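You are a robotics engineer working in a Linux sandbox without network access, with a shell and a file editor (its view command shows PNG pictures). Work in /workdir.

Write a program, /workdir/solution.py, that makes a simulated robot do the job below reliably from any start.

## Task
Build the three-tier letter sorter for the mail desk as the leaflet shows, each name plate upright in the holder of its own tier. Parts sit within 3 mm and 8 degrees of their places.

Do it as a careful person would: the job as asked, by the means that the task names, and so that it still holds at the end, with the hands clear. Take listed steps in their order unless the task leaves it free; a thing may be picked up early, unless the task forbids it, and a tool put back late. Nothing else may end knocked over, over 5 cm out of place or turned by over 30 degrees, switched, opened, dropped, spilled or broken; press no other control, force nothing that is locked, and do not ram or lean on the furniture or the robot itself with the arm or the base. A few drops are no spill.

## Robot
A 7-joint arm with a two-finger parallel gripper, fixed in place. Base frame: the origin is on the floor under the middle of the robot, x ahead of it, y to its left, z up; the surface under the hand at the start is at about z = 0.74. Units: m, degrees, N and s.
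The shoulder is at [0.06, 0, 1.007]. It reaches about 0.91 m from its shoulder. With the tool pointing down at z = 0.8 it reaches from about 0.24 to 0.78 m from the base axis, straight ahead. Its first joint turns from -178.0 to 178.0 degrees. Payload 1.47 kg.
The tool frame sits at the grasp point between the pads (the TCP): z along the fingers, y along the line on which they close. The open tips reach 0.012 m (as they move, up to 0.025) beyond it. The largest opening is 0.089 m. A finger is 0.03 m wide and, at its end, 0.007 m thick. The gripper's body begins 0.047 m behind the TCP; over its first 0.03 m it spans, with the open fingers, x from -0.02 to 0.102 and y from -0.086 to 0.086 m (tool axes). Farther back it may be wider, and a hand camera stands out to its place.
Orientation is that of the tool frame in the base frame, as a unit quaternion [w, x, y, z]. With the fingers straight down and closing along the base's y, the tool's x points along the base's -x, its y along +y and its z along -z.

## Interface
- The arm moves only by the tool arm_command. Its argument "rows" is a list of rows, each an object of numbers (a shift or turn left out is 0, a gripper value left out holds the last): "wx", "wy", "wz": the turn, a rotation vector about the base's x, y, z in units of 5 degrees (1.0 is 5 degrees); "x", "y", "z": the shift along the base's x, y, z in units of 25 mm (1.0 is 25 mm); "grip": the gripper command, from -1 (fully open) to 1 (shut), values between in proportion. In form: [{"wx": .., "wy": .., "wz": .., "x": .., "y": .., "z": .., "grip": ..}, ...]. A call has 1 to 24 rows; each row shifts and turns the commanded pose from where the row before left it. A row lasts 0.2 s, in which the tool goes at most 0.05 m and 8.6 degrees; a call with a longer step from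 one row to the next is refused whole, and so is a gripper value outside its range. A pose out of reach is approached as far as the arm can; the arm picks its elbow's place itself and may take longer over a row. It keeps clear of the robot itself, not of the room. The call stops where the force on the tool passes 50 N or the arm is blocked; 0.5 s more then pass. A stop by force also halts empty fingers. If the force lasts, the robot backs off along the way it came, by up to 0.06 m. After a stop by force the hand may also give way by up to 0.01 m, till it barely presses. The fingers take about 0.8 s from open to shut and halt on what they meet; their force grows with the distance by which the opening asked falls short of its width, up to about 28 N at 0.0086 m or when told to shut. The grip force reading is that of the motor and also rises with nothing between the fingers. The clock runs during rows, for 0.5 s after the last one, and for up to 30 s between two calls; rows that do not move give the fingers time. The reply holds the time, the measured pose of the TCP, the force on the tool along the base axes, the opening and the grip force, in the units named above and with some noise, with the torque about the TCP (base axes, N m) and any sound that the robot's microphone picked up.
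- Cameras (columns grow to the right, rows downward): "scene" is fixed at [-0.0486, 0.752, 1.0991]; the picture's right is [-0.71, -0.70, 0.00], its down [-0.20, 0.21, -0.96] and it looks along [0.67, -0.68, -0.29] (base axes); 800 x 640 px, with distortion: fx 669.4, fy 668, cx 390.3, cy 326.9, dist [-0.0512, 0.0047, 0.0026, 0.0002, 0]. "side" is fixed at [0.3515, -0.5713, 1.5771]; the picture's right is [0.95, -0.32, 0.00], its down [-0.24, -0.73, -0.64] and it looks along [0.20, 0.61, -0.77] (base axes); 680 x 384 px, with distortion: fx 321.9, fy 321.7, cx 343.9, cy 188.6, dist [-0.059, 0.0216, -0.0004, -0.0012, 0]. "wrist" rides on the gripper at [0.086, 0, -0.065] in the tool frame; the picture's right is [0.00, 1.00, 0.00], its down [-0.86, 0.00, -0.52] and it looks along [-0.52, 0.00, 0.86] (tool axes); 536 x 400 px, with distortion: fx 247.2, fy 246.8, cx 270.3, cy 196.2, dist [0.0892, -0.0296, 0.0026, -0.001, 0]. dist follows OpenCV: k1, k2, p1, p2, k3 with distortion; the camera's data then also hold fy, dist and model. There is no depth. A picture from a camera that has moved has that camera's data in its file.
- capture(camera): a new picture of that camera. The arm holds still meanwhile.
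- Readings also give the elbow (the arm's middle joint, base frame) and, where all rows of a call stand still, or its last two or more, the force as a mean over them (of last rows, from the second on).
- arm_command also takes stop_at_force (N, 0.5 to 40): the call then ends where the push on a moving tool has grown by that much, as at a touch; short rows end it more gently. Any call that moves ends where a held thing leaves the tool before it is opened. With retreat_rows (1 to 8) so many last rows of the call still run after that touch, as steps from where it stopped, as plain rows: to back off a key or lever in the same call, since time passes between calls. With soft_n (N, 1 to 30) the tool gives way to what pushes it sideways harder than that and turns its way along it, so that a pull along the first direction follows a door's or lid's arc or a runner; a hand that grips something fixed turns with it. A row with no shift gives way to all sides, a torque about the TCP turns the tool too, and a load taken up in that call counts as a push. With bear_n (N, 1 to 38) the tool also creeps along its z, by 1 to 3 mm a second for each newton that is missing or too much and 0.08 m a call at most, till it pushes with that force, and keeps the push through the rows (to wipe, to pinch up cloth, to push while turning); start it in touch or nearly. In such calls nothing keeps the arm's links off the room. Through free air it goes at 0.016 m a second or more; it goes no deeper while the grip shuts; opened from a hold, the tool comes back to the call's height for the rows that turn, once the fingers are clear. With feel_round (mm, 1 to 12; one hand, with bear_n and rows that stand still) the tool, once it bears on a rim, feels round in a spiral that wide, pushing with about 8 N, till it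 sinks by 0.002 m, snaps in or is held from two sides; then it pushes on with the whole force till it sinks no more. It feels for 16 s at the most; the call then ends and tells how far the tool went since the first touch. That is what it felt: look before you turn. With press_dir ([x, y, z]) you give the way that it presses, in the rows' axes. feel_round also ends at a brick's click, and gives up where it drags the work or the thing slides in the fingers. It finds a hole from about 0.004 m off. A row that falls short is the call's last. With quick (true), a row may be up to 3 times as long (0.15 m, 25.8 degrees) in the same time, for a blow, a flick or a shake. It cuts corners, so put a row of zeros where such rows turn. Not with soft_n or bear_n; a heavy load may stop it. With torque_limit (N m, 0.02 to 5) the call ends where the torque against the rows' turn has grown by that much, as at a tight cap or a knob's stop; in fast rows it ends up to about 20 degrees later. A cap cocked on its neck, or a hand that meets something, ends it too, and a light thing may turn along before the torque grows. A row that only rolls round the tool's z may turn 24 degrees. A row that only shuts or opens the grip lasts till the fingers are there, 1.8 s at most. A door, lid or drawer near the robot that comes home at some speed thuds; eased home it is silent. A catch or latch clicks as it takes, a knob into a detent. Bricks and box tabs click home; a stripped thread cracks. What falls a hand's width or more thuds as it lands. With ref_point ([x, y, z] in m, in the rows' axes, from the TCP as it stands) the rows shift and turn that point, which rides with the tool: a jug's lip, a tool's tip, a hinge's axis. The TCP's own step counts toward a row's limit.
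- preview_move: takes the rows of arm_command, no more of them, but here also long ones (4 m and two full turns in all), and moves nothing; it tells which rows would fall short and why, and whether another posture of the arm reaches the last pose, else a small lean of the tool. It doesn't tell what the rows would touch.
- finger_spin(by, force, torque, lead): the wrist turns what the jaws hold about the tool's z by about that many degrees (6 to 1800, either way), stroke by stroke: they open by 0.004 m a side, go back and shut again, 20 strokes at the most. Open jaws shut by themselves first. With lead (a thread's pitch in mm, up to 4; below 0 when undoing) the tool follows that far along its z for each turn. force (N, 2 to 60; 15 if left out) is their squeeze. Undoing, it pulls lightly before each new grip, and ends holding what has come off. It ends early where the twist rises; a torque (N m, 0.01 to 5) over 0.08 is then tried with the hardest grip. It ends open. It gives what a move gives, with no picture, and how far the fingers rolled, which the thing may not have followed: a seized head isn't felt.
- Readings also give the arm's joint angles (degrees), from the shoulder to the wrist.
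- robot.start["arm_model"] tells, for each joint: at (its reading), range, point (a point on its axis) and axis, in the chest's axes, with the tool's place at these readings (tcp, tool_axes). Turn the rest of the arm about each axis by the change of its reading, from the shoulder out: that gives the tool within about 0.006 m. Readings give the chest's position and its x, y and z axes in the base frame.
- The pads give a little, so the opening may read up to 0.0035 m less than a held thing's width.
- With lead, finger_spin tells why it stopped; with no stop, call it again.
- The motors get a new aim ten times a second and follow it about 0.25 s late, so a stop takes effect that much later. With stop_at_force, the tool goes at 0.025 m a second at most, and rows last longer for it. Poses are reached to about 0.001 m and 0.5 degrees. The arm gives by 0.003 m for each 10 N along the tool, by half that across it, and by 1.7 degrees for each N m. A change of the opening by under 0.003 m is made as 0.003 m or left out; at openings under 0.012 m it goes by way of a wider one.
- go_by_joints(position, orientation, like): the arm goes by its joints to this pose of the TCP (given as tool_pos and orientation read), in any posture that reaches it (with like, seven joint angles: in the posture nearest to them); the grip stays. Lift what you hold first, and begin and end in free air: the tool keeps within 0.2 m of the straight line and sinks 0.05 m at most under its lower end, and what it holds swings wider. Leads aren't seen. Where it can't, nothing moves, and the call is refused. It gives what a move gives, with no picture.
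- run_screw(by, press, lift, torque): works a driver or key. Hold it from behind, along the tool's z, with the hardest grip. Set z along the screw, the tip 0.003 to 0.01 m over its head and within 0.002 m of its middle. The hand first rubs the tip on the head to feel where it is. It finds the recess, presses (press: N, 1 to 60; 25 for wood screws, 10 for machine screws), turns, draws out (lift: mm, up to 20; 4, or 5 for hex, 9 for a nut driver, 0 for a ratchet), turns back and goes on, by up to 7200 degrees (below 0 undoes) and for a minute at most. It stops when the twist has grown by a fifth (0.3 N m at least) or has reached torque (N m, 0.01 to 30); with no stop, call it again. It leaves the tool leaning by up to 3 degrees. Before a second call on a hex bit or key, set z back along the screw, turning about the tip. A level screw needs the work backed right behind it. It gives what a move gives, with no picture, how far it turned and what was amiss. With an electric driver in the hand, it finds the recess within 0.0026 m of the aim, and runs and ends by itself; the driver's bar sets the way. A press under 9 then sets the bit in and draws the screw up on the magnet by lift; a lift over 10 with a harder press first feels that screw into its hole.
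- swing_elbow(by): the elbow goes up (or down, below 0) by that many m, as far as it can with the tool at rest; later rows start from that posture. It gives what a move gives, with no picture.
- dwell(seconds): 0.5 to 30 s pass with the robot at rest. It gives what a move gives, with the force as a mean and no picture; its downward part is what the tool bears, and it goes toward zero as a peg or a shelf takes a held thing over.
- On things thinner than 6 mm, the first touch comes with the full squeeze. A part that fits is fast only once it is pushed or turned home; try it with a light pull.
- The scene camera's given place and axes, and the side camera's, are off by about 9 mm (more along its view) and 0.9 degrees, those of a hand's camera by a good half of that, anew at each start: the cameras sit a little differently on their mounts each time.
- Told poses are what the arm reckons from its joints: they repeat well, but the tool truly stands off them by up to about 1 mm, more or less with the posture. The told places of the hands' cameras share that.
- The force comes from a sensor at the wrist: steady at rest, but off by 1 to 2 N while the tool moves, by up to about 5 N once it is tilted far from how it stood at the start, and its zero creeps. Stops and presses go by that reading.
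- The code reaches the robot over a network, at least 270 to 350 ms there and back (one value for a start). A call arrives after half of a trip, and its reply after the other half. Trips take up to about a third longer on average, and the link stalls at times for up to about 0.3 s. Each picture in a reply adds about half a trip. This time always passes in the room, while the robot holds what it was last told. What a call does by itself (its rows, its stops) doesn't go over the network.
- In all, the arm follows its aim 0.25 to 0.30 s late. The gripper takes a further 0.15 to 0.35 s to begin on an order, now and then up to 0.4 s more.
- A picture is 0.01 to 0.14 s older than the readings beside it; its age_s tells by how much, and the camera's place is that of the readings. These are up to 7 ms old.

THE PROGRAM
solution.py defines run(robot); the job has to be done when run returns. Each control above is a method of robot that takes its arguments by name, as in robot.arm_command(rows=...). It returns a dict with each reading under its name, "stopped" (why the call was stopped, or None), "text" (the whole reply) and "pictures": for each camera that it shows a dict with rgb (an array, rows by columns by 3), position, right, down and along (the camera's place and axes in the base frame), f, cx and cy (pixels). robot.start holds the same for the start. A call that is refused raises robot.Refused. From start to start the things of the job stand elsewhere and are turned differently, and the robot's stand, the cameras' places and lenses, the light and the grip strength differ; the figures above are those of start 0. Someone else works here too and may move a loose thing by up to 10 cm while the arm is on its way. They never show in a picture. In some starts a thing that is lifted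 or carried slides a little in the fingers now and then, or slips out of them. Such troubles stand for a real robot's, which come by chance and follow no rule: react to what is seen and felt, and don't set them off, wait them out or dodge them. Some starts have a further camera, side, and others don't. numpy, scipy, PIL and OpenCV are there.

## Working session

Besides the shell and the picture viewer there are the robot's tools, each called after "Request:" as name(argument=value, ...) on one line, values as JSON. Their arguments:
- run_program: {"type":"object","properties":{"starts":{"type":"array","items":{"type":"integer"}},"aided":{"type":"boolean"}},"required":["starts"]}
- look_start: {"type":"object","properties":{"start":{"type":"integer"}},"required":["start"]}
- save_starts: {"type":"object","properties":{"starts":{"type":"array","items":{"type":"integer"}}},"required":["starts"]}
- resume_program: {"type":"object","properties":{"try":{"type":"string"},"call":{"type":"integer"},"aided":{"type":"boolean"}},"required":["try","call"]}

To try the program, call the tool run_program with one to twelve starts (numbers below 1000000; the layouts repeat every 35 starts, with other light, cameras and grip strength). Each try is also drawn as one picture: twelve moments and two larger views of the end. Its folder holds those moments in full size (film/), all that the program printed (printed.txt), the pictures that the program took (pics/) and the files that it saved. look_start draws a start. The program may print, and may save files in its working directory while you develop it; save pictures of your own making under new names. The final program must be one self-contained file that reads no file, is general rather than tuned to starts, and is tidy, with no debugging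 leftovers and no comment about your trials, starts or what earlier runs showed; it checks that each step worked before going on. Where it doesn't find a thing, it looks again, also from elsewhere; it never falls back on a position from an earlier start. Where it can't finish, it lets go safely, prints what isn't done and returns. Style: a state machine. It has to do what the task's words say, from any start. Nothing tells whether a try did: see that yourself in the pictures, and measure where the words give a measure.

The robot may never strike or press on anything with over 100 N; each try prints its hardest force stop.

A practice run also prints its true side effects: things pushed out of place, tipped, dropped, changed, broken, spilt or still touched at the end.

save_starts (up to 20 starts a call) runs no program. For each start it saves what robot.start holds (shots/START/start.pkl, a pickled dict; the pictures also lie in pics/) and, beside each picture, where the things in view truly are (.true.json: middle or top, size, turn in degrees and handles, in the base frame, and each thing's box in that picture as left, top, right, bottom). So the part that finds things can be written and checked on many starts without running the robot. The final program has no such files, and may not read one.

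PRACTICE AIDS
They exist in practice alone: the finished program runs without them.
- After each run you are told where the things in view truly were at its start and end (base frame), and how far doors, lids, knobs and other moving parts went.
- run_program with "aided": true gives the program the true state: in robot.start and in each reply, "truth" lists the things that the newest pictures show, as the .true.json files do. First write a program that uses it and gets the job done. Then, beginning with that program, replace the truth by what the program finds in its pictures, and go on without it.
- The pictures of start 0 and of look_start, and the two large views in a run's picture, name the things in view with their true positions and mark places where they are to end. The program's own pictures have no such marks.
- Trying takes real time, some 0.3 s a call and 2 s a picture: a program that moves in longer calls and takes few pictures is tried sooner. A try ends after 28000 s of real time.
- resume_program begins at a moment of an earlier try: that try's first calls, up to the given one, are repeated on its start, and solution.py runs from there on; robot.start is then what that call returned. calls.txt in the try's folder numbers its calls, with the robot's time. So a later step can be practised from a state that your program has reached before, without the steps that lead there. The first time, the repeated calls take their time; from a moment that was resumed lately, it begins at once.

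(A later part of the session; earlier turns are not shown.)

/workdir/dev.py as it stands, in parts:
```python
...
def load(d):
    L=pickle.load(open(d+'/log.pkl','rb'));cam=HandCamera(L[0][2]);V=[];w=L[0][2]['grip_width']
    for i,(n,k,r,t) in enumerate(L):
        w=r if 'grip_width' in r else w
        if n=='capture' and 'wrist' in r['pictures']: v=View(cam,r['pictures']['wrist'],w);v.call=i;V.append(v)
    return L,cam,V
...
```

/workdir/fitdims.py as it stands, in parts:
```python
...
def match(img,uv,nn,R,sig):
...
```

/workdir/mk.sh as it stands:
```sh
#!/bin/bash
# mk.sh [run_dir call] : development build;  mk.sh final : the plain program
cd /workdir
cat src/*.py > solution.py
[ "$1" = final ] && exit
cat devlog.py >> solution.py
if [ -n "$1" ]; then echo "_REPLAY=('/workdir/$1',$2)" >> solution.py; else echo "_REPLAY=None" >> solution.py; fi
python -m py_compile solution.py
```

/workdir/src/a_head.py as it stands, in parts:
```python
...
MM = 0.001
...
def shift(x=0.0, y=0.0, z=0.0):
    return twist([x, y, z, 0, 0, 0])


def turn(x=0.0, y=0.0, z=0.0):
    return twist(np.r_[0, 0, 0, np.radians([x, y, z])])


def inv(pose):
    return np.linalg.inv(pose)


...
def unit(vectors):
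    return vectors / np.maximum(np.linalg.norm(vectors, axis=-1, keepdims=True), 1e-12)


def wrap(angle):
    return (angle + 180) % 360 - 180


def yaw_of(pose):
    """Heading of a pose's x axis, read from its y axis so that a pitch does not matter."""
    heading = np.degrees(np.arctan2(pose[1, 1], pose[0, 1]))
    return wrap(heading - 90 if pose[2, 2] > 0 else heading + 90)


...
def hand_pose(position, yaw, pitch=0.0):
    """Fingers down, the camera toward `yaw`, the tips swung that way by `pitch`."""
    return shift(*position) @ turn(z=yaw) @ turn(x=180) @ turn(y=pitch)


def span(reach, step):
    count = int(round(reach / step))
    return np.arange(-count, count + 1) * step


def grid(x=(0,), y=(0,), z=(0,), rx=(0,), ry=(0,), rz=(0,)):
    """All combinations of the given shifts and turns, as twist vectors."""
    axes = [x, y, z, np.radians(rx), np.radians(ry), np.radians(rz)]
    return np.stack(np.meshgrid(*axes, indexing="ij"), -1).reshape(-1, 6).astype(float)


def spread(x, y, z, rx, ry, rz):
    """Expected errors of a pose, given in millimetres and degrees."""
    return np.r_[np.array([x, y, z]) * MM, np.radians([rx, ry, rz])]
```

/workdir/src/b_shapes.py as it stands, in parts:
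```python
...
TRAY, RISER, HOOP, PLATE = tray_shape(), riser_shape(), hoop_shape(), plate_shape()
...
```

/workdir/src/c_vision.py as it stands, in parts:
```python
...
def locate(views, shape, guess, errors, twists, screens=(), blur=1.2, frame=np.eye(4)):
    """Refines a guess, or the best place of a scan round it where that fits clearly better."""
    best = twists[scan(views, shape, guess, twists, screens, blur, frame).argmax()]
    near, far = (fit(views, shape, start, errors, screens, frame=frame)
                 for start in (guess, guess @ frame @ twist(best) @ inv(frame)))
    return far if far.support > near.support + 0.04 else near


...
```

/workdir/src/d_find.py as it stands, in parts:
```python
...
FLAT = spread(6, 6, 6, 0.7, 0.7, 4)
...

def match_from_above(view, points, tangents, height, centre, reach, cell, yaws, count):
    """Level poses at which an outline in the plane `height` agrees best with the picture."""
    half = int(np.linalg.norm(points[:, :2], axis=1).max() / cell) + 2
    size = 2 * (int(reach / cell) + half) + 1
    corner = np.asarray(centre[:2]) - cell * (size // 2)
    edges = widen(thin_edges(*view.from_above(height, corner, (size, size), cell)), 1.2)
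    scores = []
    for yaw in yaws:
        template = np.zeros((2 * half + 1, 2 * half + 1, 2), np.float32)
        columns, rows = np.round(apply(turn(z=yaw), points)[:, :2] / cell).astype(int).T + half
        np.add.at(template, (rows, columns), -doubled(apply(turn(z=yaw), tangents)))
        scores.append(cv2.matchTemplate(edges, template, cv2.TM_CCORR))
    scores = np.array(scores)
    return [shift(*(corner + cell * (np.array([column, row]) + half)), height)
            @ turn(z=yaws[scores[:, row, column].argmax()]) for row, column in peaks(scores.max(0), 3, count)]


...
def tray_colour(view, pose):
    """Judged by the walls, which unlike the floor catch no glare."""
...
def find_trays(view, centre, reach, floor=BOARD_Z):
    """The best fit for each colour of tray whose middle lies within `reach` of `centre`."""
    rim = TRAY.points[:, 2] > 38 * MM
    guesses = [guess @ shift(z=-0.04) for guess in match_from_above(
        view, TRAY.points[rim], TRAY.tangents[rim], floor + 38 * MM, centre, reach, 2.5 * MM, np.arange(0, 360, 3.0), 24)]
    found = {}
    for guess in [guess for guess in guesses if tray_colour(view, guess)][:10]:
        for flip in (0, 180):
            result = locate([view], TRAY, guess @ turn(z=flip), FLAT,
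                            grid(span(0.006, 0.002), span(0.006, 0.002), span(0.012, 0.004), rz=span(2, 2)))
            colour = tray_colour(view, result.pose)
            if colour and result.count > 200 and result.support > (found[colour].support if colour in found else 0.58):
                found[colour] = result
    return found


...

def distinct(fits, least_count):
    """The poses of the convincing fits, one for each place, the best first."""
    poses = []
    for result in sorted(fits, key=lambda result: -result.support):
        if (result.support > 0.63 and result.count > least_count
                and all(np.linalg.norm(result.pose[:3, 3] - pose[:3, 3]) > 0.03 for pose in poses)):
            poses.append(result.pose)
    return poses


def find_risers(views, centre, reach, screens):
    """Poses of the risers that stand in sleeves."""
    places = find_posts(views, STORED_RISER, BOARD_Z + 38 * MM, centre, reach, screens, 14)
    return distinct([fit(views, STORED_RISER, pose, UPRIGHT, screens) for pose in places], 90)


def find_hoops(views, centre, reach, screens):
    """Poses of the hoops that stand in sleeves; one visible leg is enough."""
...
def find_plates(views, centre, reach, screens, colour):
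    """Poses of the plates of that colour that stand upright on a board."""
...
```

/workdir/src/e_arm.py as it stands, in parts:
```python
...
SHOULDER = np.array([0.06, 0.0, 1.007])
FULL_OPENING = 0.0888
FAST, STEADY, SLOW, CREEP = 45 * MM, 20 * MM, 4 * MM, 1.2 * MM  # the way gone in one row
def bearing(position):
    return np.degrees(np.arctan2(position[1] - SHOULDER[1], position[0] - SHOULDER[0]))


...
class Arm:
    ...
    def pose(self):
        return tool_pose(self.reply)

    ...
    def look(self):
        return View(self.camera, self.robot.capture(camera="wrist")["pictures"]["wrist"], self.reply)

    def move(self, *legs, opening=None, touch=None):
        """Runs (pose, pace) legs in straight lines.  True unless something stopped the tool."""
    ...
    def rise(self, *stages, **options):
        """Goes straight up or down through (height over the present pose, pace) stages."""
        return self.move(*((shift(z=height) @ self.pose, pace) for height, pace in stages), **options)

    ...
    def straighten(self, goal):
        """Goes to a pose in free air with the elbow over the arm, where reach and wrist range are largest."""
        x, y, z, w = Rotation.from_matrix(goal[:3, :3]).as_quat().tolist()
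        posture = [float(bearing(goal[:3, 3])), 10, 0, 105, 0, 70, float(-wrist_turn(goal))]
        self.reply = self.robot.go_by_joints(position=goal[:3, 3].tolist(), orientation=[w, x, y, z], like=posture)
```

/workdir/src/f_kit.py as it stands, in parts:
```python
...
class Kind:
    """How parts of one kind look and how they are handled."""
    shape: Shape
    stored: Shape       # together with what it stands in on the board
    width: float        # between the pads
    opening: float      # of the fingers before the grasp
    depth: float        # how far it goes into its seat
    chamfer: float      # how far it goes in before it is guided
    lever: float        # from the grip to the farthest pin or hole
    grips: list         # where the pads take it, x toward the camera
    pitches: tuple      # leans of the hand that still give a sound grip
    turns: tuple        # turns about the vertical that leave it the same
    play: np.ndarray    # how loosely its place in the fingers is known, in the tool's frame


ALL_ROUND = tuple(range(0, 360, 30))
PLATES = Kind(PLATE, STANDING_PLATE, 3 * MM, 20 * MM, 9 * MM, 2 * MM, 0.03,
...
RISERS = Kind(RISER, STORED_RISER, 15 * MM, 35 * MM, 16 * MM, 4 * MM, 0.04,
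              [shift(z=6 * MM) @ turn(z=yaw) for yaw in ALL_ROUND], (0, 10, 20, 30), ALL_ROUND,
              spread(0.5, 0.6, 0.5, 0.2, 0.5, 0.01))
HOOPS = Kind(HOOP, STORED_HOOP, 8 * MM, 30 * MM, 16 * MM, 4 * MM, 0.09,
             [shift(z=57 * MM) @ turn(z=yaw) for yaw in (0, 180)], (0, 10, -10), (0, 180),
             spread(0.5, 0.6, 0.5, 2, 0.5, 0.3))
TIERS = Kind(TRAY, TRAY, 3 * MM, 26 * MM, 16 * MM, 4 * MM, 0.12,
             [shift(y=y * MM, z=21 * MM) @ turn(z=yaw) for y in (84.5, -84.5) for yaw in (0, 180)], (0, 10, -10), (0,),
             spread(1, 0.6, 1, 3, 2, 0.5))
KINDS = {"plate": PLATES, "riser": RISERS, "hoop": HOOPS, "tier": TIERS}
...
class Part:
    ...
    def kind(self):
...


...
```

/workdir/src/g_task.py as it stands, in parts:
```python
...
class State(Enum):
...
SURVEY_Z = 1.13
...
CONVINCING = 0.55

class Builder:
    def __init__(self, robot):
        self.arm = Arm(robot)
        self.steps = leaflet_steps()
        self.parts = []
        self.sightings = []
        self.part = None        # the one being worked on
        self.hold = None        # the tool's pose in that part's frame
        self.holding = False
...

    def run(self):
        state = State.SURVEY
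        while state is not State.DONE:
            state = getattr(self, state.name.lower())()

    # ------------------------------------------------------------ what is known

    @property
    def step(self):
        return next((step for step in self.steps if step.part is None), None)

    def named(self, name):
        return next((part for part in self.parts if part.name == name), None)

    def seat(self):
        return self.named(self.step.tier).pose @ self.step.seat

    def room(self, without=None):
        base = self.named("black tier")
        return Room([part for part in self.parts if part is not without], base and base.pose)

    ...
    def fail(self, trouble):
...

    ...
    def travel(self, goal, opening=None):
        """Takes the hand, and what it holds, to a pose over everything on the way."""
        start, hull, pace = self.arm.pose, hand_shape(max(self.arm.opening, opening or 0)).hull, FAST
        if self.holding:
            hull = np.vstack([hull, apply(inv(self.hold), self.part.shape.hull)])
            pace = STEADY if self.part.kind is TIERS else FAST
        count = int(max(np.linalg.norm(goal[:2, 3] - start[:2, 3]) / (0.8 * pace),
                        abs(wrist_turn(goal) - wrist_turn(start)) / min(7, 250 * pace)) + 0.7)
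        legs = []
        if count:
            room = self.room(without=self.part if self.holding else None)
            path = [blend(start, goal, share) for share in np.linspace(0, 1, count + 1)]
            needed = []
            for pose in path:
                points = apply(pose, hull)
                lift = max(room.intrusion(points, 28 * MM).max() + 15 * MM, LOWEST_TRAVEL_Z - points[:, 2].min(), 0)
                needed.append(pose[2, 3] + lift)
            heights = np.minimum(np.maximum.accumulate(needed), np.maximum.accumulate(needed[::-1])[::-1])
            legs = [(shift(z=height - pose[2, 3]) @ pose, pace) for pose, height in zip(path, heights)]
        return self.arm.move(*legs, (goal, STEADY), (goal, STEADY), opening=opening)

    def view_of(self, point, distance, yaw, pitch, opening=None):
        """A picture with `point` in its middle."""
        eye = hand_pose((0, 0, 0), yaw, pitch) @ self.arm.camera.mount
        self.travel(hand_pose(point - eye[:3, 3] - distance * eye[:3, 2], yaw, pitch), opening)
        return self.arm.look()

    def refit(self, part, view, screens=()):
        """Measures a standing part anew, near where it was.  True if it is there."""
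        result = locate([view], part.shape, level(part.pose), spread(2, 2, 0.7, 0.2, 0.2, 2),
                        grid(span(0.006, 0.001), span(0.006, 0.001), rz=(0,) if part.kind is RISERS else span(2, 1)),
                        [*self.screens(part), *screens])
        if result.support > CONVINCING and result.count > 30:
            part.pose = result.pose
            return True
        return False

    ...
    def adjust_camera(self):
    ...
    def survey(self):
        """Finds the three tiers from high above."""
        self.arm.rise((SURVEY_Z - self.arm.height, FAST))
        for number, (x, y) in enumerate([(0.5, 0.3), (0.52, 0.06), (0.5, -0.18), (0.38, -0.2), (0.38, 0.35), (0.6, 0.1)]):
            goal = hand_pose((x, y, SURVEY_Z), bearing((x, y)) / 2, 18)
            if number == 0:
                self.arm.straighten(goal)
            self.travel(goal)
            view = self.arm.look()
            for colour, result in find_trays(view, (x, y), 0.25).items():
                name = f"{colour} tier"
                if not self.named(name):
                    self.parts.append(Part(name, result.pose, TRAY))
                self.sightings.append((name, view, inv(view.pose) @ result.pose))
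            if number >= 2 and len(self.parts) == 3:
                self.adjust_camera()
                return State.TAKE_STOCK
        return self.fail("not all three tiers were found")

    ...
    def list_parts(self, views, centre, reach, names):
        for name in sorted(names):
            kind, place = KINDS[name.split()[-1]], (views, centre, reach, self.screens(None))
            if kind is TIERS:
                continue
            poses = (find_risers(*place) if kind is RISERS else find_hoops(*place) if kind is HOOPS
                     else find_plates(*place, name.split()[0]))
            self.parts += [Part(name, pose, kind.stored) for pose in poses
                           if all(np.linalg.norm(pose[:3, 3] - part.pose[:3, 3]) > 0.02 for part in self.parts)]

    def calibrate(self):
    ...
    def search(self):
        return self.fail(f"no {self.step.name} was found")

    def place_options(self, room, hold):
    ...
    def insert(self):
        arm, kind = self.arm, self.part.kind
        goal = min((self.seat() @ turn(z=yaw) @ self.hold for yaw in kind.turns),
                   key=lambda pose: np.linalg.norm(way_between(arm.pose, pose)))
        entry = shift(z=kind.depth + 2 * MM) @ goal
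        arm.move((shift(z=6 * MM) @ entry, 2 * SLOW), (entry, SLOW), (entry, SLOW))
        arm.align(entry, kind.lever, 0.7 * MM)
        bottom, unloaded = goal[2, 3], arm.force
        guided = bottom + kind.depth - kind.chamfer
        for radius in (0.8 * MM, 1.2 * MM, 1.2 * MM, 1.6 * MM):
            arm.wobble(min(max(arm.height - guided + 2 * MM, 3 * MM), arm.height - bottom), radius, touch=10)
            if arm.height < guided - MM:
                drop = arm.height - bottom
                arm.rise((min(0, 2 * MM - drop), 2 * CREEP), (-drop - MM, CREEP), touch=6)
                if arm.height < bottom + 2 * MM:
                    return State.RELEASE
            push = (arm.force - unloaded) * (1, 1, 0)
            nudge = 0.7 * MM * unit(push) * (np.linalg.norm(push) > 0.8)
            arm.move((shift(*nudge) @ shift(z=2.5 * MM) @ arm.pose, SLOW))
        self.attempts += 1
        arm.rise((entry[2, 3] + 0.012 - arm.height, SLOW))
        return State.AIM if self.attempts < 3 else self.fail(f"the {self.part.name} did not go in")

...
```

```bash
cd /workdir; python - <<'E'
import re
def sub(f,a,b):
    s=open(f).read();assert a in s,(f,a);open(f,'w').write(s.replace(a,b,1))
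d='src/d_find.py';g='src/g_task.py';e='src/e_arm.py'
sub(d,'''    found = {}
    for guess in [guess for guess in guesses if tray_colour(view, guess)][:10]:
        for flip in (0, 180):
            result = locate([view], TRAY, guess @ turn(z=flip), FLAT,
                            grid(span(0.006, 0.002), span(0.006, 0.002), span(0.012, 0.004), rz=span(2, 2)))
            colour = tray_colour(view, result.pose)
            if colour and result.count > 200 and result.support > (found[colour].support if colour in found else 0.58):
                found[colour] = result
    return found
''','''    offsets = grid(span(0.006, 0.002), span(0.006, 0.002), span(0.012, 0.004), rz=span(2, 2))
    fits = [locate([view], TRAY, guess @ turn(z=flip), FLAT, offsets)
            for guess in [guess for guess in guesses if tray_colour(view, guess)][:10] for flip in (0, 180)]
    fits = distinct(fits, 200, least_support=0.55, apart=0.16)
    return {colour: result for result in fits[::-1] if (colour := tray_colour(view, result.pose))}
''')
sub(d,'''def distinct(fits, least_count):
    """The poses of the convincing fits, one for each place, the best first."""
    poses = []
    for result in sorted(fits, key=lambda result: -result.support):
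        if (result.support > 0.63 and result.count > least_count
                and all(np.linalg.norm(result.pose[:3, 3] - pose[:3, 3]) > 0.03 for pose in poses)):
            poses.append(result.pose)
    return poses


''','')
sub(d,'''def match_from_above(''','''def distinct(fits, least_count, least_support=0.63, apart=0.03):
    """The convincing fits, one for each place, the best first."""
    kept = []
    for result in sorted(fits, key=lambda result: -result.support):
        if (result.support > least_support and result.count > least_count
                and all(gap(result.pose, other.pose) > apart for other in kept)):
            kept.append(result)
    return kept


def match_from_above(''')
sub('src/a_head.py','''def wrap(angle)''','''def gap(pose, other):
    return np.linalg.norm(pose[:3, 3] - other[:3, 3])


def wrap(angle)''')
sub(g,'''            poses = (find_risers(*place) if kind is RISERS else find_hoops(*place) if kind is HOOPS
                     else find_plates(*place, name.split()[0]))
            self.parts += [Part(name, pose, kind.stored) for pose in poses
                           if all(np.linalg.norm(pose[:3, 3] - part.pose[:3, 3]) > 0.02 for part in self.parts)]
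''','''            fits = (find_risers(*place) if kind is RISERS else find_hoops(*place) if kind is HOOPS
                    else find_plates(*place, name.split()[0]))
            self.parts += [Part(name, result.pose, kind.stored) for result in fits
                           if all(gap(result.pose, part.pose) > 0.02 for part in self.parts)]
''')
sub(g,'''        self.arm.rise((SURVEY_Z - self.arm.height, FAST))
        for number, (x, y) in enumerate([(0.5, 0.3), (0.52, 0.06), (0.5, -0.18), (0.38, -0.2), (0.38, 0.35), (0.6, 0.1)]):
            goal = hand_pose((x, y, SURVEY_Z), bearing((x, y)) / 2, 18)
            if number == 0:
                self.arm.straighten(goal)
            self.travel(goal)
            view = self.arm.look()
            for colour, result in find_trays(view, (x, y), 0.25).items():
                name = f"{colour} tier"
                if not self.named(name):
                    self.parts.append(Part(name, result.pose, TRAY))
                self.sightings.append((name, view, inv(view.pose) @ result.pose))
            if number >= 2 and len(self.parts) == 3:
                self.adjust_camera()
                return State.TAKE_STOCK
''','''        found = []
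        for number, (x, y) in enumerate([(0.5, 0.3), (0.52, 0.06), (0.5, -0.18), (0.38, -0.2), (0.38, 0.35), (0.6, 0.1)]):
            self.travel(hand_pose((x, y, SURVEY_Z), bearing((x, y)) / 2, 18))
            view = self.arm.look()
            found += [(f"{colour} tier", view, result) for colour, result in find_trays(view, (x, y), 0.25).items()]
            best = {}
            for name, _, result in sorted(found, key=lambda entry: -entry[2].support):
                if all(gap(result.pose, pose) > 0.16 for pose in best.values()):
                    best.setdefault(name, result.pose)
            if number >= 2 and len(best) == 3:
                self.parts = [Part(name, pose, TRAY) for name, pose in best.items()]
                self.sightings = [(name, view, inv(view.pose) @ result.pose) for name, view, result in found
                                  if gap(result.pose @ shift(x=0.1), best[name] @ shift(x=0.1)) < 0.025]
                self.adjust_camera()
                return State.TAKE_STOCK
''')
sub(g,'''        start, hull, pace = self.arm.pose,''','''        if not self.holding and abs(self.arm.elbow_swing) > 30:
            self.straighten_toward(goal)
        start, hull, pace = self.arm.pose,''')
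sub(g,'''    def view_of(self''','''    def straighten_toward(self, goal):
        """Straight moves wind the elbow round; a move by the joints, high over the table, unwinds it."""
        outward = goal[:2, 3] - SHOULDER[:2]
        x, y = SHOULDER[:2] + unit(outward) * np.clip(np.linalg.norm(outward), 0.3, 0.48)
        inward = self.arm.pose[:2, 3] - SHOULDER[:2]
        inward = unit(inward) * min(0, 0.48 - np.linalg.norm(inward))
        lifted = shift(z=max(0, min(SURVEY_Z, self.room().heights.max() + 0.03) - self.arm.height)) @ self.arm.pose
        self.arm.move((shift(z=0.05) @ self.arm.pose, FAST), (shift(*inward, SURVEY_Z - self.arm.height) @ self.arm.pose, FAST))
        self.arm.straighten(hand_pose((x, y, SURVEY_Z), yaw_of(goal)))

    def view_of(self''')
sub(e,'''    @property
    def force(self)''','''    @property
    def elbow_swing(self):
        return self.reply["joint angles"][2]

    @property
    def force(self)''')
sub(g,'''        if result.support > CONVINCING and result.count > 30:''','''        if result.support > part.kind.convincing and result.count > 30:''')
sub(g,'''        arm.move((shift(z=6 * MM) @ entry, 2 * SLOW), (entry, SLOW), (entry, SLOW))
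''','''        if not arm.move((shift(z=6 * MM) @ entry, 2 * SLOW), (entry, SLOW), (entry, SLOW), touch=6):
            return self.fail("touched")
''')
sub(g,'''        return self.fail(f"no {self.step.name} was found")
''','''        name = self.step.name
        if self.part.name == name and self.part.kind is TIERS:
            for swing in (0, 60, -60):
                centre = self.part.pose[:3, 3]
                view = self.view_of(centre, 0.38, bearing(centre) + swing, 18, FULL_OPENING)
                result = find_trays(view, centre, 0.16).get(name.split()[0])
                if result:
                    self.parts.append(Part(name, result.pose, TRAY))
                    return State.CHOOSE
        return self.fail(f"no {self.step.name} was found")
''')
k='src/f_kit.py'
sub(k,'''in the tool's frame

''','''in the tool's frame
    convincing: float = 0.55

''')
sub(k,'spread(1, 0.6, 1, 3, 2, 0.5))','spread(1, 0.6, 1, 3, 2, 0.5), 0.4)')
E
python - <<'E'
import pickle
L=pickle.load(open('/workdir/runs/016_start35/log.pkl','rb'));print([k for k in L[0][2] if k!='pictures']);print([k for k in L[1][2]]);print([k for k in L[4][2]])
E
```

```text
['stopped', 'text', 't', 'tool_pos', 'orientation', 'ft_force', 'wrist_torque', 'grip_width', 'gripper_force', 'joint angles', 'elbow', 'chest position', 'chest axes', 'arm_model']
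['stopped', 'text', 't', 'tool_pos', 'orientation', 'ft_force', 'wrist_torque', 'grip_width', 'gripper_force', 'joint angles', 'elbow', "joints allow a turn about the tool's z of", 'chest position', 'chest axes', 'pictures']
['stopped', 'text', 'taken', 'pictures']
```

```bash
cd /workdir; python - <<'E'
import re
g='src/g_task.py';s=open(g).read()
a=s.index('    def straighten_toward');b=s.index('    def view_of')
s=s[:a]+s[b:]
s=s.replace('''        """Takes the hand, and what it holds, to a pose over everything on the way."""
        if not self.holding and abs(self.arm.elbow_swing) > 30:
            self.straighten_toward(goal)
''','''        """Straight moves wind the elbow round, so the empty hand first unwinds it high over the table."""
        if not self.holding and abs(self.arm.elbow_swing) > 35:
            self.fly(aloft(self.arm.pose))
            self.arm.straighten(aloft(goal))
        return self.fly(goal, opening)

    def fly(self, goal, opening=None):
        """Takes the hand, and what it holds, to a pose over everything on the way."""
''')
s=s.replace('''class Builder:''','''def aloft(pose):
    """An easy pose of the hand high over the table, near the given one."""
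    outward = pose[:2, 3] - SHOULDER[:2]
    x, y = SHOULDER[:2] + unit(outward) * np.clip(np.linalg.norm(outward), 0.3, 0.48)
    return hand_pose((x, y, SURVEY_Z), yaw_of(pose))


class Builder:''')
s=s.replace('''        found = []
        for number''','''        self.arm.rise((SURVEY_Z - self.arm.height, FAST))
        found = []
        for number''')
s=s.replace('''(goal, STEADY), (goal, STEADY), opening=opening)''','''(shift(z=last - goal[2, 3]) @ goal, pace), (goal, STEADY), (goal, STEADY), opening=opening)''')
s=s.replace('''        legs = []
        if count:''','''        legs, last = [], start[2, 3]
        if count:''')
s=s.replace('''zip(path, heights)]
''','''zip(path, heights)]
            last = heights[-1]
''')
s=s.replace("(shift(z=last - goal[2, 3]) @ goal, pace)","(shift(z=np.clip(last - goal[2, 3], 0, 0.04)) @ goal, pace)")
open(g,'w').write(s)
E
./mk.sh; cat > st.py <<'E'
"""digest of runs: in-hand corrections, weak fits, stops"""
import sys,re,glob
for d in sys.argv[1:]:
    T=open(d+'/trace.txt').read().split('\n');print('==',d,open(d+'/printed.txt').read().strip()[-200:]);st='';n=0
    for l in T:
        if re.match('[A-Z]',l):
            if l.split()[0]==st.split(' ')[0] or l.startswith(('SEARCH','GIVE','RECOV')) or (l.startswith('AIM') and st.startswith('INSERT')): print('  ',l)
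            st=l
        m=re.match(r'    (\w+) n=(\d+) s=([\d.]+) d \[(.*?)\]',l)
        if m:
            v=[abs(float(x)) for x in m[4].split()]
            if float(m[3])<.58 or (m[1]!='sight_tier' and max(v)>(1.5 if m[1]=='aim' else 2.5)): print('  ',st[:22],st.split()[-1],l.strip()[:64])
E
```

```text
(no output)
```

Request:
run_program(starts=[70,99,103,106,107,110,111,112], aided=true)

```text
start 70: the program ran to its end; ended at 622 s after 251 calls; force stops 0; side effects: none; picture: runs/018_start70/film.png
truly, at the start (base frame, m): black letter tier middle [0.586, 0.065, 0.76], turned -92.0 degrees; blue letter tier middle [0.573, 0.315, 0.768], turned 91.0 degrees; tier riser middle [0.505, 0.488, 0.786], turned -90.0 degrees; tier riser middle [0.56, 0.488, 0.786], turned -90.0 degrees; tier riser middle [0.615, 0.488, 0.786], turned -90.0 degrees; tier riser middle [0.67, 0.488, 0.786], turned -90.0 degrees; carrying hoop middle [0.408, 0.31, 0.781], turned 0.0 degrees; red name plate middle [0.408, 0.478, 0.763], turned -90.0 degrees; yellow name plate middle [0.453, 0.478, 0.763], turned -90.0 degrees; white letter tier middle [0.577, -0.174, 0.768], turned -90.0 degrees; tier riser middle [0.505, -0.348, 0.786], turned -90.0 degrees; tier riser middle [0.56, -0.348, 0.786], turned -90.0 degrees; tier riser middle [0.615, -0.348, 0.786], turned -90.0 degrees; tier riser middle [0.67, -0.348, 0.786], turned -90.0 degrees; carrying hoop middle [0.408, -0.17, 0.781], turned 0.0 degrees; green name plate middle [0.425, -0.338, 0.763], turned -90.0 degrees
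truly, at the end (base frame, m): black letter tier middle [0.586, 0.066, 0.76], turned -91.0 degrees; blue letter tier middle [0.587, 0.066, 0.84], turned -91.0 degrees; tier riser middle [0.679, 0.157, 0.8], turned -62.0 degrees; tier riser middle [0.674, -0.031, 0.8], turned 178.0 degrees; tier riser middle [0.509, 0.162, 0.8], turned -92.0 degrees; tier riser middle [0.504, -0.026, 0.8], turned -124.0 degrees; carrying hoop middle [0.59, -0.028, 0.955], turned -92.0 degrees; red name plate middle [0.466, 0.069, 0.759], turned -92.0 degrees; yellow name plate middle [0.468, 0.069, 0.839], turned -91.0 degrees; white letter tier middle [0.588, 0.066, 0.92], turned -92.0 degrees; tier riser middle [0.68, 0.157, 0.88], turned -32.0 degrees; tier riser middle [0.675, -0.03, 0.88], turned -122.0 degrees; tier riser middle [0.51, 0.162, 0.88], turned -31.0 degrees; tier riser middle [0.505, -0.026, 0.88], turned -61.0 degrees; carrying hoop middle [0.596, 0.16, 0.955], turned 89.0 degrees; green name plate middle [0.468, 0.07, 0.919], turned 89.0 degrees
The letter sorter is built.

start 99: the program ran to its end; ended at 570 s after 245 calls; force stops 0; side effects: none; picture: runs/018_start99/film.png
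truly, at the start (base frame, m): black letter tier middle [0.564, 0.005, 0.76], turned -90.0 degrees; blue letter tier middle [0.577, 0.264, 0.768], turned -90.0 degrees; tier riser middle [0.505, 0.438, 0.786], turned -90.0 degrees; tier riser middle [0.56, 0.438, 0.786], turned -90.0 degrees; tier riser middle [0.615, 0.438, 0.786], turned -90.0 degrees; tier riser middle [0.67, 0.438, 0.786], turned -90.0 degrees; carrying hoop middle [0.408, 0.26, 0.781], turned 0.0 degrees; red name plate middle [0.408, 0.428, 0.763], turned -90.0 degrees; yellow name plate middle [0.453, 0.428, 0.763], turned -90.0 degrees; white letter tier middle [0.577, -0.224, 0.768], turned -90.0 degrees; tier riser middle [0.505, -0.398, 0.786], turned -90.0 degrees; tier riser middle [0.56, -0.398, 0.786], turned -90.0 degrees; tier riser middle [0.615, -0.398, 0.786], turned -90.0 degrees; tier riser middle [0.67, -0.398, 0.786], turned -90.0 degrees; carrying hoop middle [0.408, -0.22, 0.781], turned 0.0 degrees; green name plate middle [0.425, -0.388, 0.763], turned -90.0 degrees
truly, at the end (base frame, m): black letter tier middle [0.565, 0.005, 0.76], turned -90.0 degrees; blue letter tier middle [0.566, 0.004, 0.84], turned -90.0 degrees; tier riser middle [0.656, 0.098, 0.8], turned -60.0 degrees; tier riser middle [0.655, -0.09, 0.8], turned 179.0 degrees; tier riser middle [0.486, 0.099, 0.8], turned -121.0 degrees; tier riser middle [0.485, -0.089, 0.8], turned -121.0 degrees; carrying hoop middle [0.571, -0.09, 0.955], turned -90.0 degrees; red name plate middle [0.445, 0.006, 0.759], turned -90.0 degrees; yellow name plate middle [0.446, 0.005, 0.839], turned -91.0 degrees; white letter tier middle [0.567, 0.004, 0.92], turned -90.0 degrees; tier riser middle [0.657, 0.098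, 0.88], turned -31.0 degrees; tier riser middle [0.656, -0.09, 0.88], turned -90.0 degrees; tier riser middle [0.487, 0.099, 0.88], turned -60.0 degrees; tier riser middle [0.486, -0.089, 0.88], turned -60.0 degrees; carrying hoop middle [0.572, 0.098, 0.955], turned 90.0 degrees; green name plate middle [0.446, 0.005, 0.919], turned 90.0 degrees
The letter sorter is built.

start 103: the program ran to its end; ended at 253 s after 103 calls; force stops 0; side effects: none; picture: runs/018_start103/film.png
truly, at the start (base frame, m): black letter tier middle [0.506, 0.117, 0.76], turned 93.0 degrees; blue letter tier middle [0.559, 0.367, 0.768], turned 89.0 degrees; tier riser middle [0.455, 0.538, 0.786], turned -90.0 degrees; tier riser middle [0.51, 0.538, 0.786], turned -90.0 degrees; tier riser middle [0.565, 0.538, 0.786], turned -90.0 degrees; tier riser middle [0.62, 0.538, 0.786], turned -90.0 degrees; carrying hoop middle [0.358, 0.36, 0.781], turned 0.0 degrees; red name plate middle [0.358, 0.528, 0.763], turned -90.0 degrees; yellow name plate middle [0.403, 0.528, 0.763], turned -90.0 degrees; white letter tier middle [0.531, -0.138, 0.768], turned -94.0 degrees; tier riser middle [0.446, -0.306, 0.786], turned -94.0 degrees; tier riser middle [0.501, -0.31, 0.786], turned -94.0 degrees; tier riser middle [0.556, -0.314, 0.786], turned -94.0 degrees; tier riser middle [0.611, -0.318, 0.786], turned -94.0 degrees; carrying hoop middle [0.363, -0.121, 0.781], turned -4.0 degrees; green name plate middle [0.367, -0.29, 0.763], turned -94.0 degrees
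truly, at the end (base frame, m): black letter tier middle [0.507, 0.118, 0.76], turned 93.0 degrees; blue letter tier middle [0.556, 0.336, 0.768], turned 89.0 degrees; tier riser middle [0.423, 0.019, 0.8], turned -117.0 degrees; tier riser middle [0.413, 0.207, 0.8], turned -87.0 degrees; tier riser middle [0.592, 0.028, 0.8], turned -118.0 degrees; tier riser middle [0.583, 0.216, 0.8], turned -87.0 degrees; carrying hoop middle [0.358, 0.36, 0.781], turned 0.0 degrees; red name plate middle [0.628, 0.124, 0.759], turned 93.0 degrees; yellow name plate middle [0.403, 0.528, 0.763], turned -90.0 degrees; white letter tier middle [0.531, -0.138, 0.768], turned -94.0 degrees; tier riser middle [0.446, -0.306, 0.786], turned -94.0 degrees; tier riser middle [0.501, -0.31, 0.786], turned -94.0 degrees; tier riser middle [0.556, -0.314, 0.786], turned -94.0 degrees; tier riser middle [0.611, -0.318, 0.786], turned -94.0 degrees; carrying hoop middle [0.363, -0.121, 0.781], turned -4.0 degrees; green name plate middle [0.367, -0.29, 0.763], turned -94.0 degrees
Stopped: the blue tier left the fingers. Not done: blue tier onto the black tier and all that follows it.

start 106: the program ran to its end; ended at 395 s after 164 calls; force stops 0; side effects: none; picture: runs/018_start106/film.png
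truly, at the start (base frame, m): black letter tier middle [0.42, 0.02, 0.76], turned -90.0 degrees; blue letter tier middle [0.461, 0.247, 0.768], turned -93.0 degrees; tier riser middle [0.355, 0.438, 0.786], turned -90.0 degrees; tier riser middle [0.41, 0.438, 0.786], turned -90.0 degrees; tier riser middle [0.465, 0.438, 0.786], turned -90.0 degrees; tier riser middle [0.52, 0.438, 0.786], turned -90.0 degrees; carrying hoop middle [0.258, 0.26, 0.781], turned 0.0 degrees; red name plate middle [0.258, 0.428, 0.763], turned -90.0 degrees; yellow name plate middle [0.303, 0.428, 0.763], turned -90.0 degrees; white letter tier middle [0.432, -0.224, 0.768], turned -89.0 degrees; tier riser middle [0.364, -0.4, 0.786], turned -89.0 degrees; tier riser middle [0.419, -0.398, 0.786], turned -89.0 degrees; tier riser middle [0.474, -0.397, 0.786], turned -89.0 degrees; tier riser middle [0.529, -0.396, 0.786], turned -89.0 degrees; carrying hoop middle [0.263, -0.224, 0.781], turned 1.0 degrees; green name plate middle [0.283, -0.391, 0.763], turned -89.0 degrees
truly, at the end (base frame, m): black letter tier middle [0.42, 0.02, 0.76], turned -90.0 degrees; blue letter tier middle [0.421, 0.02, 0.84], turned -90.0 degrees; tier riser middle [0.355, 0.438, 0.786], turned -90.0 degrees; tier riser middle [0.51, 0.114, 0.8], turned -61.0 degrees; tier riser middle [0.51, -0.074, 0.8], turned 180.0 degrees; tier riser middle [0.34, 0.114, 0.8], turned -91.0 degrees; carrying hoop middle [0.258, 0.26, 0.781], turned 0.0 degrees; red name plate middle [0.3, 0.02, 0.759], turned -90.0 degrees; yellow name plate middle [0.301, 0.02, 0.839], turned -90.0 degrees; white letter tier middle [0.432, -0.224, 0.768], turned -89.0 degrees; tier riser middle [0.364, -0.4, 0.786],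 turned -89.0 degrees; tier riser middle [0.341, -0.074, 0.8], turned -58.0 degrees; tier riser middle [0.511, 0.114, 0.88], turned -28.0 degrees; tier riser middle [0.511, -0.074, 0.88], turned -88.0 degrees; carrying hoop middle [0.263, -0.224, 0.781], turned 1.0 degrees; green name plate middle [0.283, -0.391, 0.763], turned -89.0 degrees
Stopped: no riser was found. Not done: riser onto the blue tier and all that follows it.

start 107: the program ran to its end; ended at 412 s after 171 calls; force stops 0; side effects: none; picture: runs/018_start107/film.png
truly, at the start (base frame, m): black letter tier middle [0.474, 0.168, 0.76], turned -87.0 degrees; blue letter tier middle [0.477, 0.414, 0.768], turned -90.0 degrees; tier riser middle [0.405, 0.588, 0.786], turned -90.0 degrees; tier riser middle [0.46, 0.588, 0.786], turned -90.0 degrees; tier riser middle [0.515, 0.588, 0.786], turned -90.0 degrees; tier riser middle [0.57, 0.588, 0.786], turned -90.0 degrees; carrying hoop middle [0.308, 0.41, 0.781], turned 0.0 degrees; red name plate middle [0.308, 0.578, 0.763], turned -90.0 degrees; yellow name plate middle [0.353, 0.578, 0.763], turned -90.0 degrees; white letter tier middle [0.477, -0.074, 0.768], turned -90.0 degrees; tier riser middle [0.405, -0.248, 0.786], turned -90.0 degrees; tier riser middle [0.46, -0.248, 0.786], turned -90.0 degrees; tier riser middle [0.515, -0.248, 0.786], turned -90.0 degrees; tier riser middle [0.57, -0.248, 0.786], turned -90.0 degrees; carrying hoop middle [0.308, -0.07, 0.781], turned 0.0 degrees; green name plate middle [0.325, -0.238, 0.763], turned -90.0 degrees
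truly, at the end (base frame, m): black letter tier middle [0.475, 0.168, 0.76], turned -87.0 degrees; blue letter tier middle [0.476, 0.168, 0.84], turned -87.0 degrees; tier riser middle [0.56, 0.267, 0.8], turned -87.0 degrees; tier riser middle [0.571, 0.079, 0.8], turned -57.0 degrees; tier riser middle [0.391, 0.257, 0.8], turned -88.0 degrees; tier riser middle [0.401, 0.07, 0.8], turned -116.0 degrees; carrying hoop middle [0.308, 0.41, 0.781], turned 0.0 degrees; red name plate middle [0.355, 0.162, 0.759], turned -87.0 degrees; yellow name plate middle [0.356, 0.162, 0.839], turned -87.0 degrees; white letter tier middle [0.477, -0.074, 0.768], turned -90.0 degrees; tier riser middle [0.405, -0.248, 0.786], turned -90.0 degrees; tier riser middle [0.561, 0.267, 0.88], turned -57.0 degrees; tier riser middle [0.571, 0.079, 0.88], turned -27.0 degrees; tier riser middle [0.391, 0.257, 0.88], turned -27.0 degrees; carrying hoop middle [0.308, -0.07, 0.781], turned 0.0 degrees; green name plate middle [0.325, -0.238, 0.763], turned -90.0 degrees
Stopped: no riser was found. Not done: riser onto the blue tier and all that follows it.

start 110: the program ran to its end; ended at 369 s after 158 calls; force stops 0; side effects: sorter mid is still touched; picture: runs/018_start110/film.png
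truly, at the start (base frame, m): black letter tier middle [0.5, 0.009, 0.76], turned -93.0 degrees; blue letter tier middle [0.477, 0.264, 0.768], turned -90.0 degrees; tier riser middle [0.405, 0.438, 0.786], turned -90.0 degrees; tier riser middle [0.46, 0.438, 0.786], turned -90.0 degrees; tier riser middle [0.515, 0.438, 0.786], turned -90.0 degrees; tier riser middle [0.57, 0.438, 0.786], turned -90.0 degrees; carrying hoop middle [0.308, 0.26, 0.781], turned 0.0 degrees; red name plate middle [0.308, 0.428, 0.763], turned -90.0 degrees; yellow name plate middle [0.353, 0.428, 0.763], turned -90.0 degrees; white letter tier middle [0.48, -0.228, 0.768], turned -90.0 degrees; tier riser middle [0.408, -0.402, 0.786], turned -90.0 degrees; tier riser middle [0.463, -0.402, 0.786], turned -90.0 degrees; tier riser middle [0.518, -0.402, 0.786], turned -90.0 degrees; tier riser middle [0.573, -0.402, 0.786], turned -90.0 degrees; carrying hoop middle [0.311, -0.225, 0.781], turned 0.0 degrees; green name plate middle [0.328, -0.392, 0.763], turned -90.0 degrees
truly, at the end (base frame, m): black letter tier middle [0.5, 0.008, 0.76], turned -93.0 degrees; blue letter tier middle [0.5, 0.008, 0.863], turned -93.0 degrees; tier riser middle [0.596, 0.097, 0.8], turned 176.0 degrees; tier riser middle [0.585, -0.09, 0.8], turned 177.0 degrees; tier riser middle [0.426, 0.107, 0.8], turned -95.0 degrees; tier riser middle [0.415, -0.081, 0.8], turned -125.0 degrees; carrying hoop middle [0.308, 0.26, 0.781], turned 0.0 degrees; red name plate middle [0.381, 0.016, 0.759], turned -93.0 degrees; yellow name plate middle [0.353, 0.428, 0.763], turned -90.0 degrees; white letter tier middle [0.48, -0.228, 0.768], turned -90.0 degrees; tier riser middle [0.408, -0.402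, 0.786], turned -90.0 degrees; tier riser middle [0.463, -0.402, 0.786], turned -90.0 degrees; tier riser middle [0.518, -0.402, 0.786], turned -90.0 degrees; tier riser middle [0.573, -0.402, 0.786], turned -90.0 degrees; carrying hoop middle [0.311, -0.225, 0.781], turned 0.0 degrees; green name plate middle [0.328, -0.392, 0.763], turned -90.0 degrees
Stopped: the blue tier did not go in. Not done: blue tier onto the black tier and all that follows it.

start 111: the program ran to its end; ended at 295 s after 124 calls; force stops 0; side effects: none; picture: runs/018_start111/film.png
truly, at the start (base frame, m): black letter tier middle [0.47, 0.12, 0.76], turned -90.0 degrees; blue letter tier middle [0.484, 0.345, 0.768], turned 93.0 degrees; tier riser middle [0.405, 0.538, 0.786], turned -90.0 degrees; tier riser middle [0.46, 0.538, 0.786], turned -90.0 degrees; tier riser middle [0.515, 0.538, 0.786], turned -90.0 degrees; tier riser middle [0.57, 0.538, 0.786], turned -90.0 degrees; carrying hoop middle [0.308, 0.36, 0.781], turned 0.0 degrees; red name plate middle [0.308, 0.528, 0.763], turned -90.0 degrees; yellow name plate middle [0.353, 0.528, 0.763], turned -90.0 degrees; white letter tier middle [0.477, -0.125, 0.768], turned -89.0 degrees; tier riser middle [0.408, -0.3, 0.786], turned -89.0 degrees; tier riser middle [0.463, -0.299, 0.786], turned -89.0 degrees; tier riser middle [0.518, -0.298, 0.786], turned -89.0 degrees; tier riser middle [0.573, -0.297, 0.786], turned -89.0 degrees; carrying hoop middle [0.308, -0.124, 0.781], turned 1.0 degrees; green name plate middle [0.327, -0.292, 0.763], turned -89.0 degrees
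truly, at the end (base frame, m): black letter tier middle [0.471, 0.12, 0.76], turned -90.0 degrees; blue letter tier middle [0.472, 0.121, 0.84], turned -90.0 degrees; tier riser middle [0.562, 0.215, 0.8], turned -63.0 degrees; tier riser middle [0.562, 0.026, 0.8], turned -61.0 degrees; tier riser middle [0.392, 0.215, 0.8], turned -90.0 degrees; tier riser middle [0.391, 0.027, 0.8], turned -149.0 degrees; carrying hoop middle [0.308, 0.36, 0.781], turned 0.0 degrees; red name plate middle [0.352, 0.121, 0.759], turned -90.0 degrees; yellow name plate middle [0.353, 0.528, 0.763], turned -90.0 degrees; white letter tier middle [0.477, -0.125, 0.768], turned -89.0 degrees; tier riser middle [0.408, -0.3, 0.786], turned -89.0 degrees; tier riser middle [0.463, -0.299, 0.786], turned -89.0 degrees; tier riser middle [0.518, -0.298, 0.786], turned -89.0 degrees; tier riser middle [0.573, -0.297, 0.786], turned -89.0 degrees; carrying hoop middle [0.308, -0.124, 0.781], turned 1.0 degrees; green name plate middle [0.327, -0.292, 0.763], turned -89.0 degrees
Stopped: the yellow plate left the fingers. Not done: yellow plate onto the blue tier and all that follows it.

start 112: the program ran to its end; ended at 583 s after 251 calls; force stops 0; side effects: none; picture: runs/018_start112/film.png
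truly, at the start (base frame, m): black letter tier middle [0.483, 0.075, 0.76], turned -88.0 degrees; blue letter tier middle [0.527, 0.314, 0.768], turned -90.0 degrees; tier riser middle [0.455, 0.488, 0.786], turned -90.0 degrees; tier riser middle [0.51, 0.488, 0.786], turned -90.0 degrees; tier riser middle [0.565, 0.488, 0.786], turned -90.0 degrees; tier riser middle [0.62, 0.488, 0.786], turned -90.0 degrees; carrying hoop middle [0.358, 0.31, 0.781], turned 0.0 degrees; red name plate middle [0.358, 0.478, 0.763], turned -90.0 degrees; yellow name plate middle [0.403, 0.478, 0.763], turned -90.0 degrees; white letter tier middle [0.529, -0.17, 0.768], turned -93.0 degrees; tier riser middle [0.448, -0.341, 0.786], turned -93.0 degrees; tier riser middle [0.503, -0.343, 0.786], turned -93.0 degrees; tier riser middle [0.558, -0.346, 0.786], turned -93.0 degrees; tier riser middle [0.613, -0.349, 0.786], turned -93.0 degrees; carrying hoop middle [0.36, -0.158, 0.781], turned -3.0 degrees; green name plate middle [0.369, -0.327, 0.763], turned -93.0 degrees
truly, at the end (base frame, m): black letter tier middle [0.483, 0.075, 0.76], turned -88.0 degrees; blue letter tier middle [0.484, 0.075, 0.84], turned -88.0 degrees; tier riser middle [0.571, 0.172, 0.8], turned -29.0 degrees; tier riser middle [0.577, -0.016, 0.8], turned -58.0 degrees; tier riser middle [0.401, 0.167, 0.8], turned -88.0 degrees; carrying hoop middle [0.494, -0.019, 0.955], turned -88.0 degrees; red name plate middle [0.363, 0.072, 0.759], turned -88.0 degrees; yellow name plate middle [0.365, 0.071, 0.839], turned -88.0 degrees; white letter tier middle [0.485, 0.075, 0.92], turned -88.0 degrees; tier riser middle [0.571, 0.172, 0.88], turned -30.0 degrees; tier riser middle [0.578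, -0.016, 0.88], turned -30.0 degrees; tier riser middle [0.402, 0.167, 0.88], turned -31.0 degrees; tier riser middle [0.408, -0.021, 0.88], turned -61.0 degrees; carrying hoop middle [0.487, 0.169, 0.955], turned 92.0 degrees; green name plate middle [0.366, 0.071, 0.919], turned 92.0 degrees; white tier board middle [0.499, -0.215, 0.753], turned -93.0 degrees
The letter sorter is built.
```

```bash
cd /workdir; python st.py runs/018_start{70,99,103,106,107,110,111,112}
```

```text
== runs/018_start70 The letter sorter is built.
== runs/018_start99 The letter sorter is built.
   AIM riser onto the bla 44] aim n=78 s=0.57 d [-0.2  0.1 -0.4 -0.   0.6 -0. ] at [634.6  76.
== runs/018_start103 Stopped: the blue tier left the fingers. Not done: blue tier onto the black tier and all that follows it.
   AIM red plate onto the 29] refit n=180 s=0.51 d [-0.1  0.1  0.3 -0.  -0.  -0. ] at [501.8 1
   AIM riser onto the bla 44] aim n=78 s=0.57 d [-0.1 -0.3  0.1 -0.   0.2 -0. ] at [440.8  40.
   AIM riser onto the bla 88] aim n=72 s=0.50 d [-0.1 -0.4  0.2  0.1  0.1  0. ] at [564.1 192.
   GIVE_UP blue tier onto the black tier [after call 103]
== runs/018_start106 Stopped: no riser was found. Not done: riser onto the blue tier and all that follows it.
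   AIM riser onto the bla 47] aim n=75 s=0.53 d [-0.2 -0.2 -0.3  0.   0.3  0. ] at [489.5  91.
   SEARCH riser onto the blue tier [after call 164]
   GIVE_UP riser onto the blue tier [after call 164]
== runs/018_start107 Stopped: no riser was found. Not done: riser onto the blue tier and all that follows it.
   INSPECT riser onto the 39] refit n=109 s=0.57 d [-0.2 -0.6 -0.5  0.   0.1 -0. ] at [404.5 5
   AIM riser onto the bla 44] aim n=71 s=0.53 d [-0.2  0.1 -0.3  0.1  0.4  0. ] at [539.2 243.
   INSPECT riser onto the 67] refit n=109 s=0.57 d [ 0.3 -0.2 -0.2  0.1  0.  -0. ] at [515.3 5
   SEARCH riser onto the blue tier [after call 171]
   GIVE_UP riser onto the blue tier [after call 171]
== runs/018_start110 Stopped: the blue tier did not go in. Not done: blue tier onto the black tier and all that follows it.
   AIM blue tier onto the 101] aim n=115 s=0.57 d [ 0.4 -0.5 -0.3 -0.4 -0.1  0. ] at [510.7  88
   AIM blue tier onto the black tier [after call 118]
   AIM blue tier onto the black tier [after call 138]
   GIVE_UP blue tier onto the black tier [after call 158]
== runs/018_start111 Stopped: the yellow plate left the fingers. Not done: yellow plate onto the blue tier and all that follows it.
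   GIVE_UP yellow plate onto the blue tier [after call 124]
== runs/018_start112 The letter sorter is built.
```

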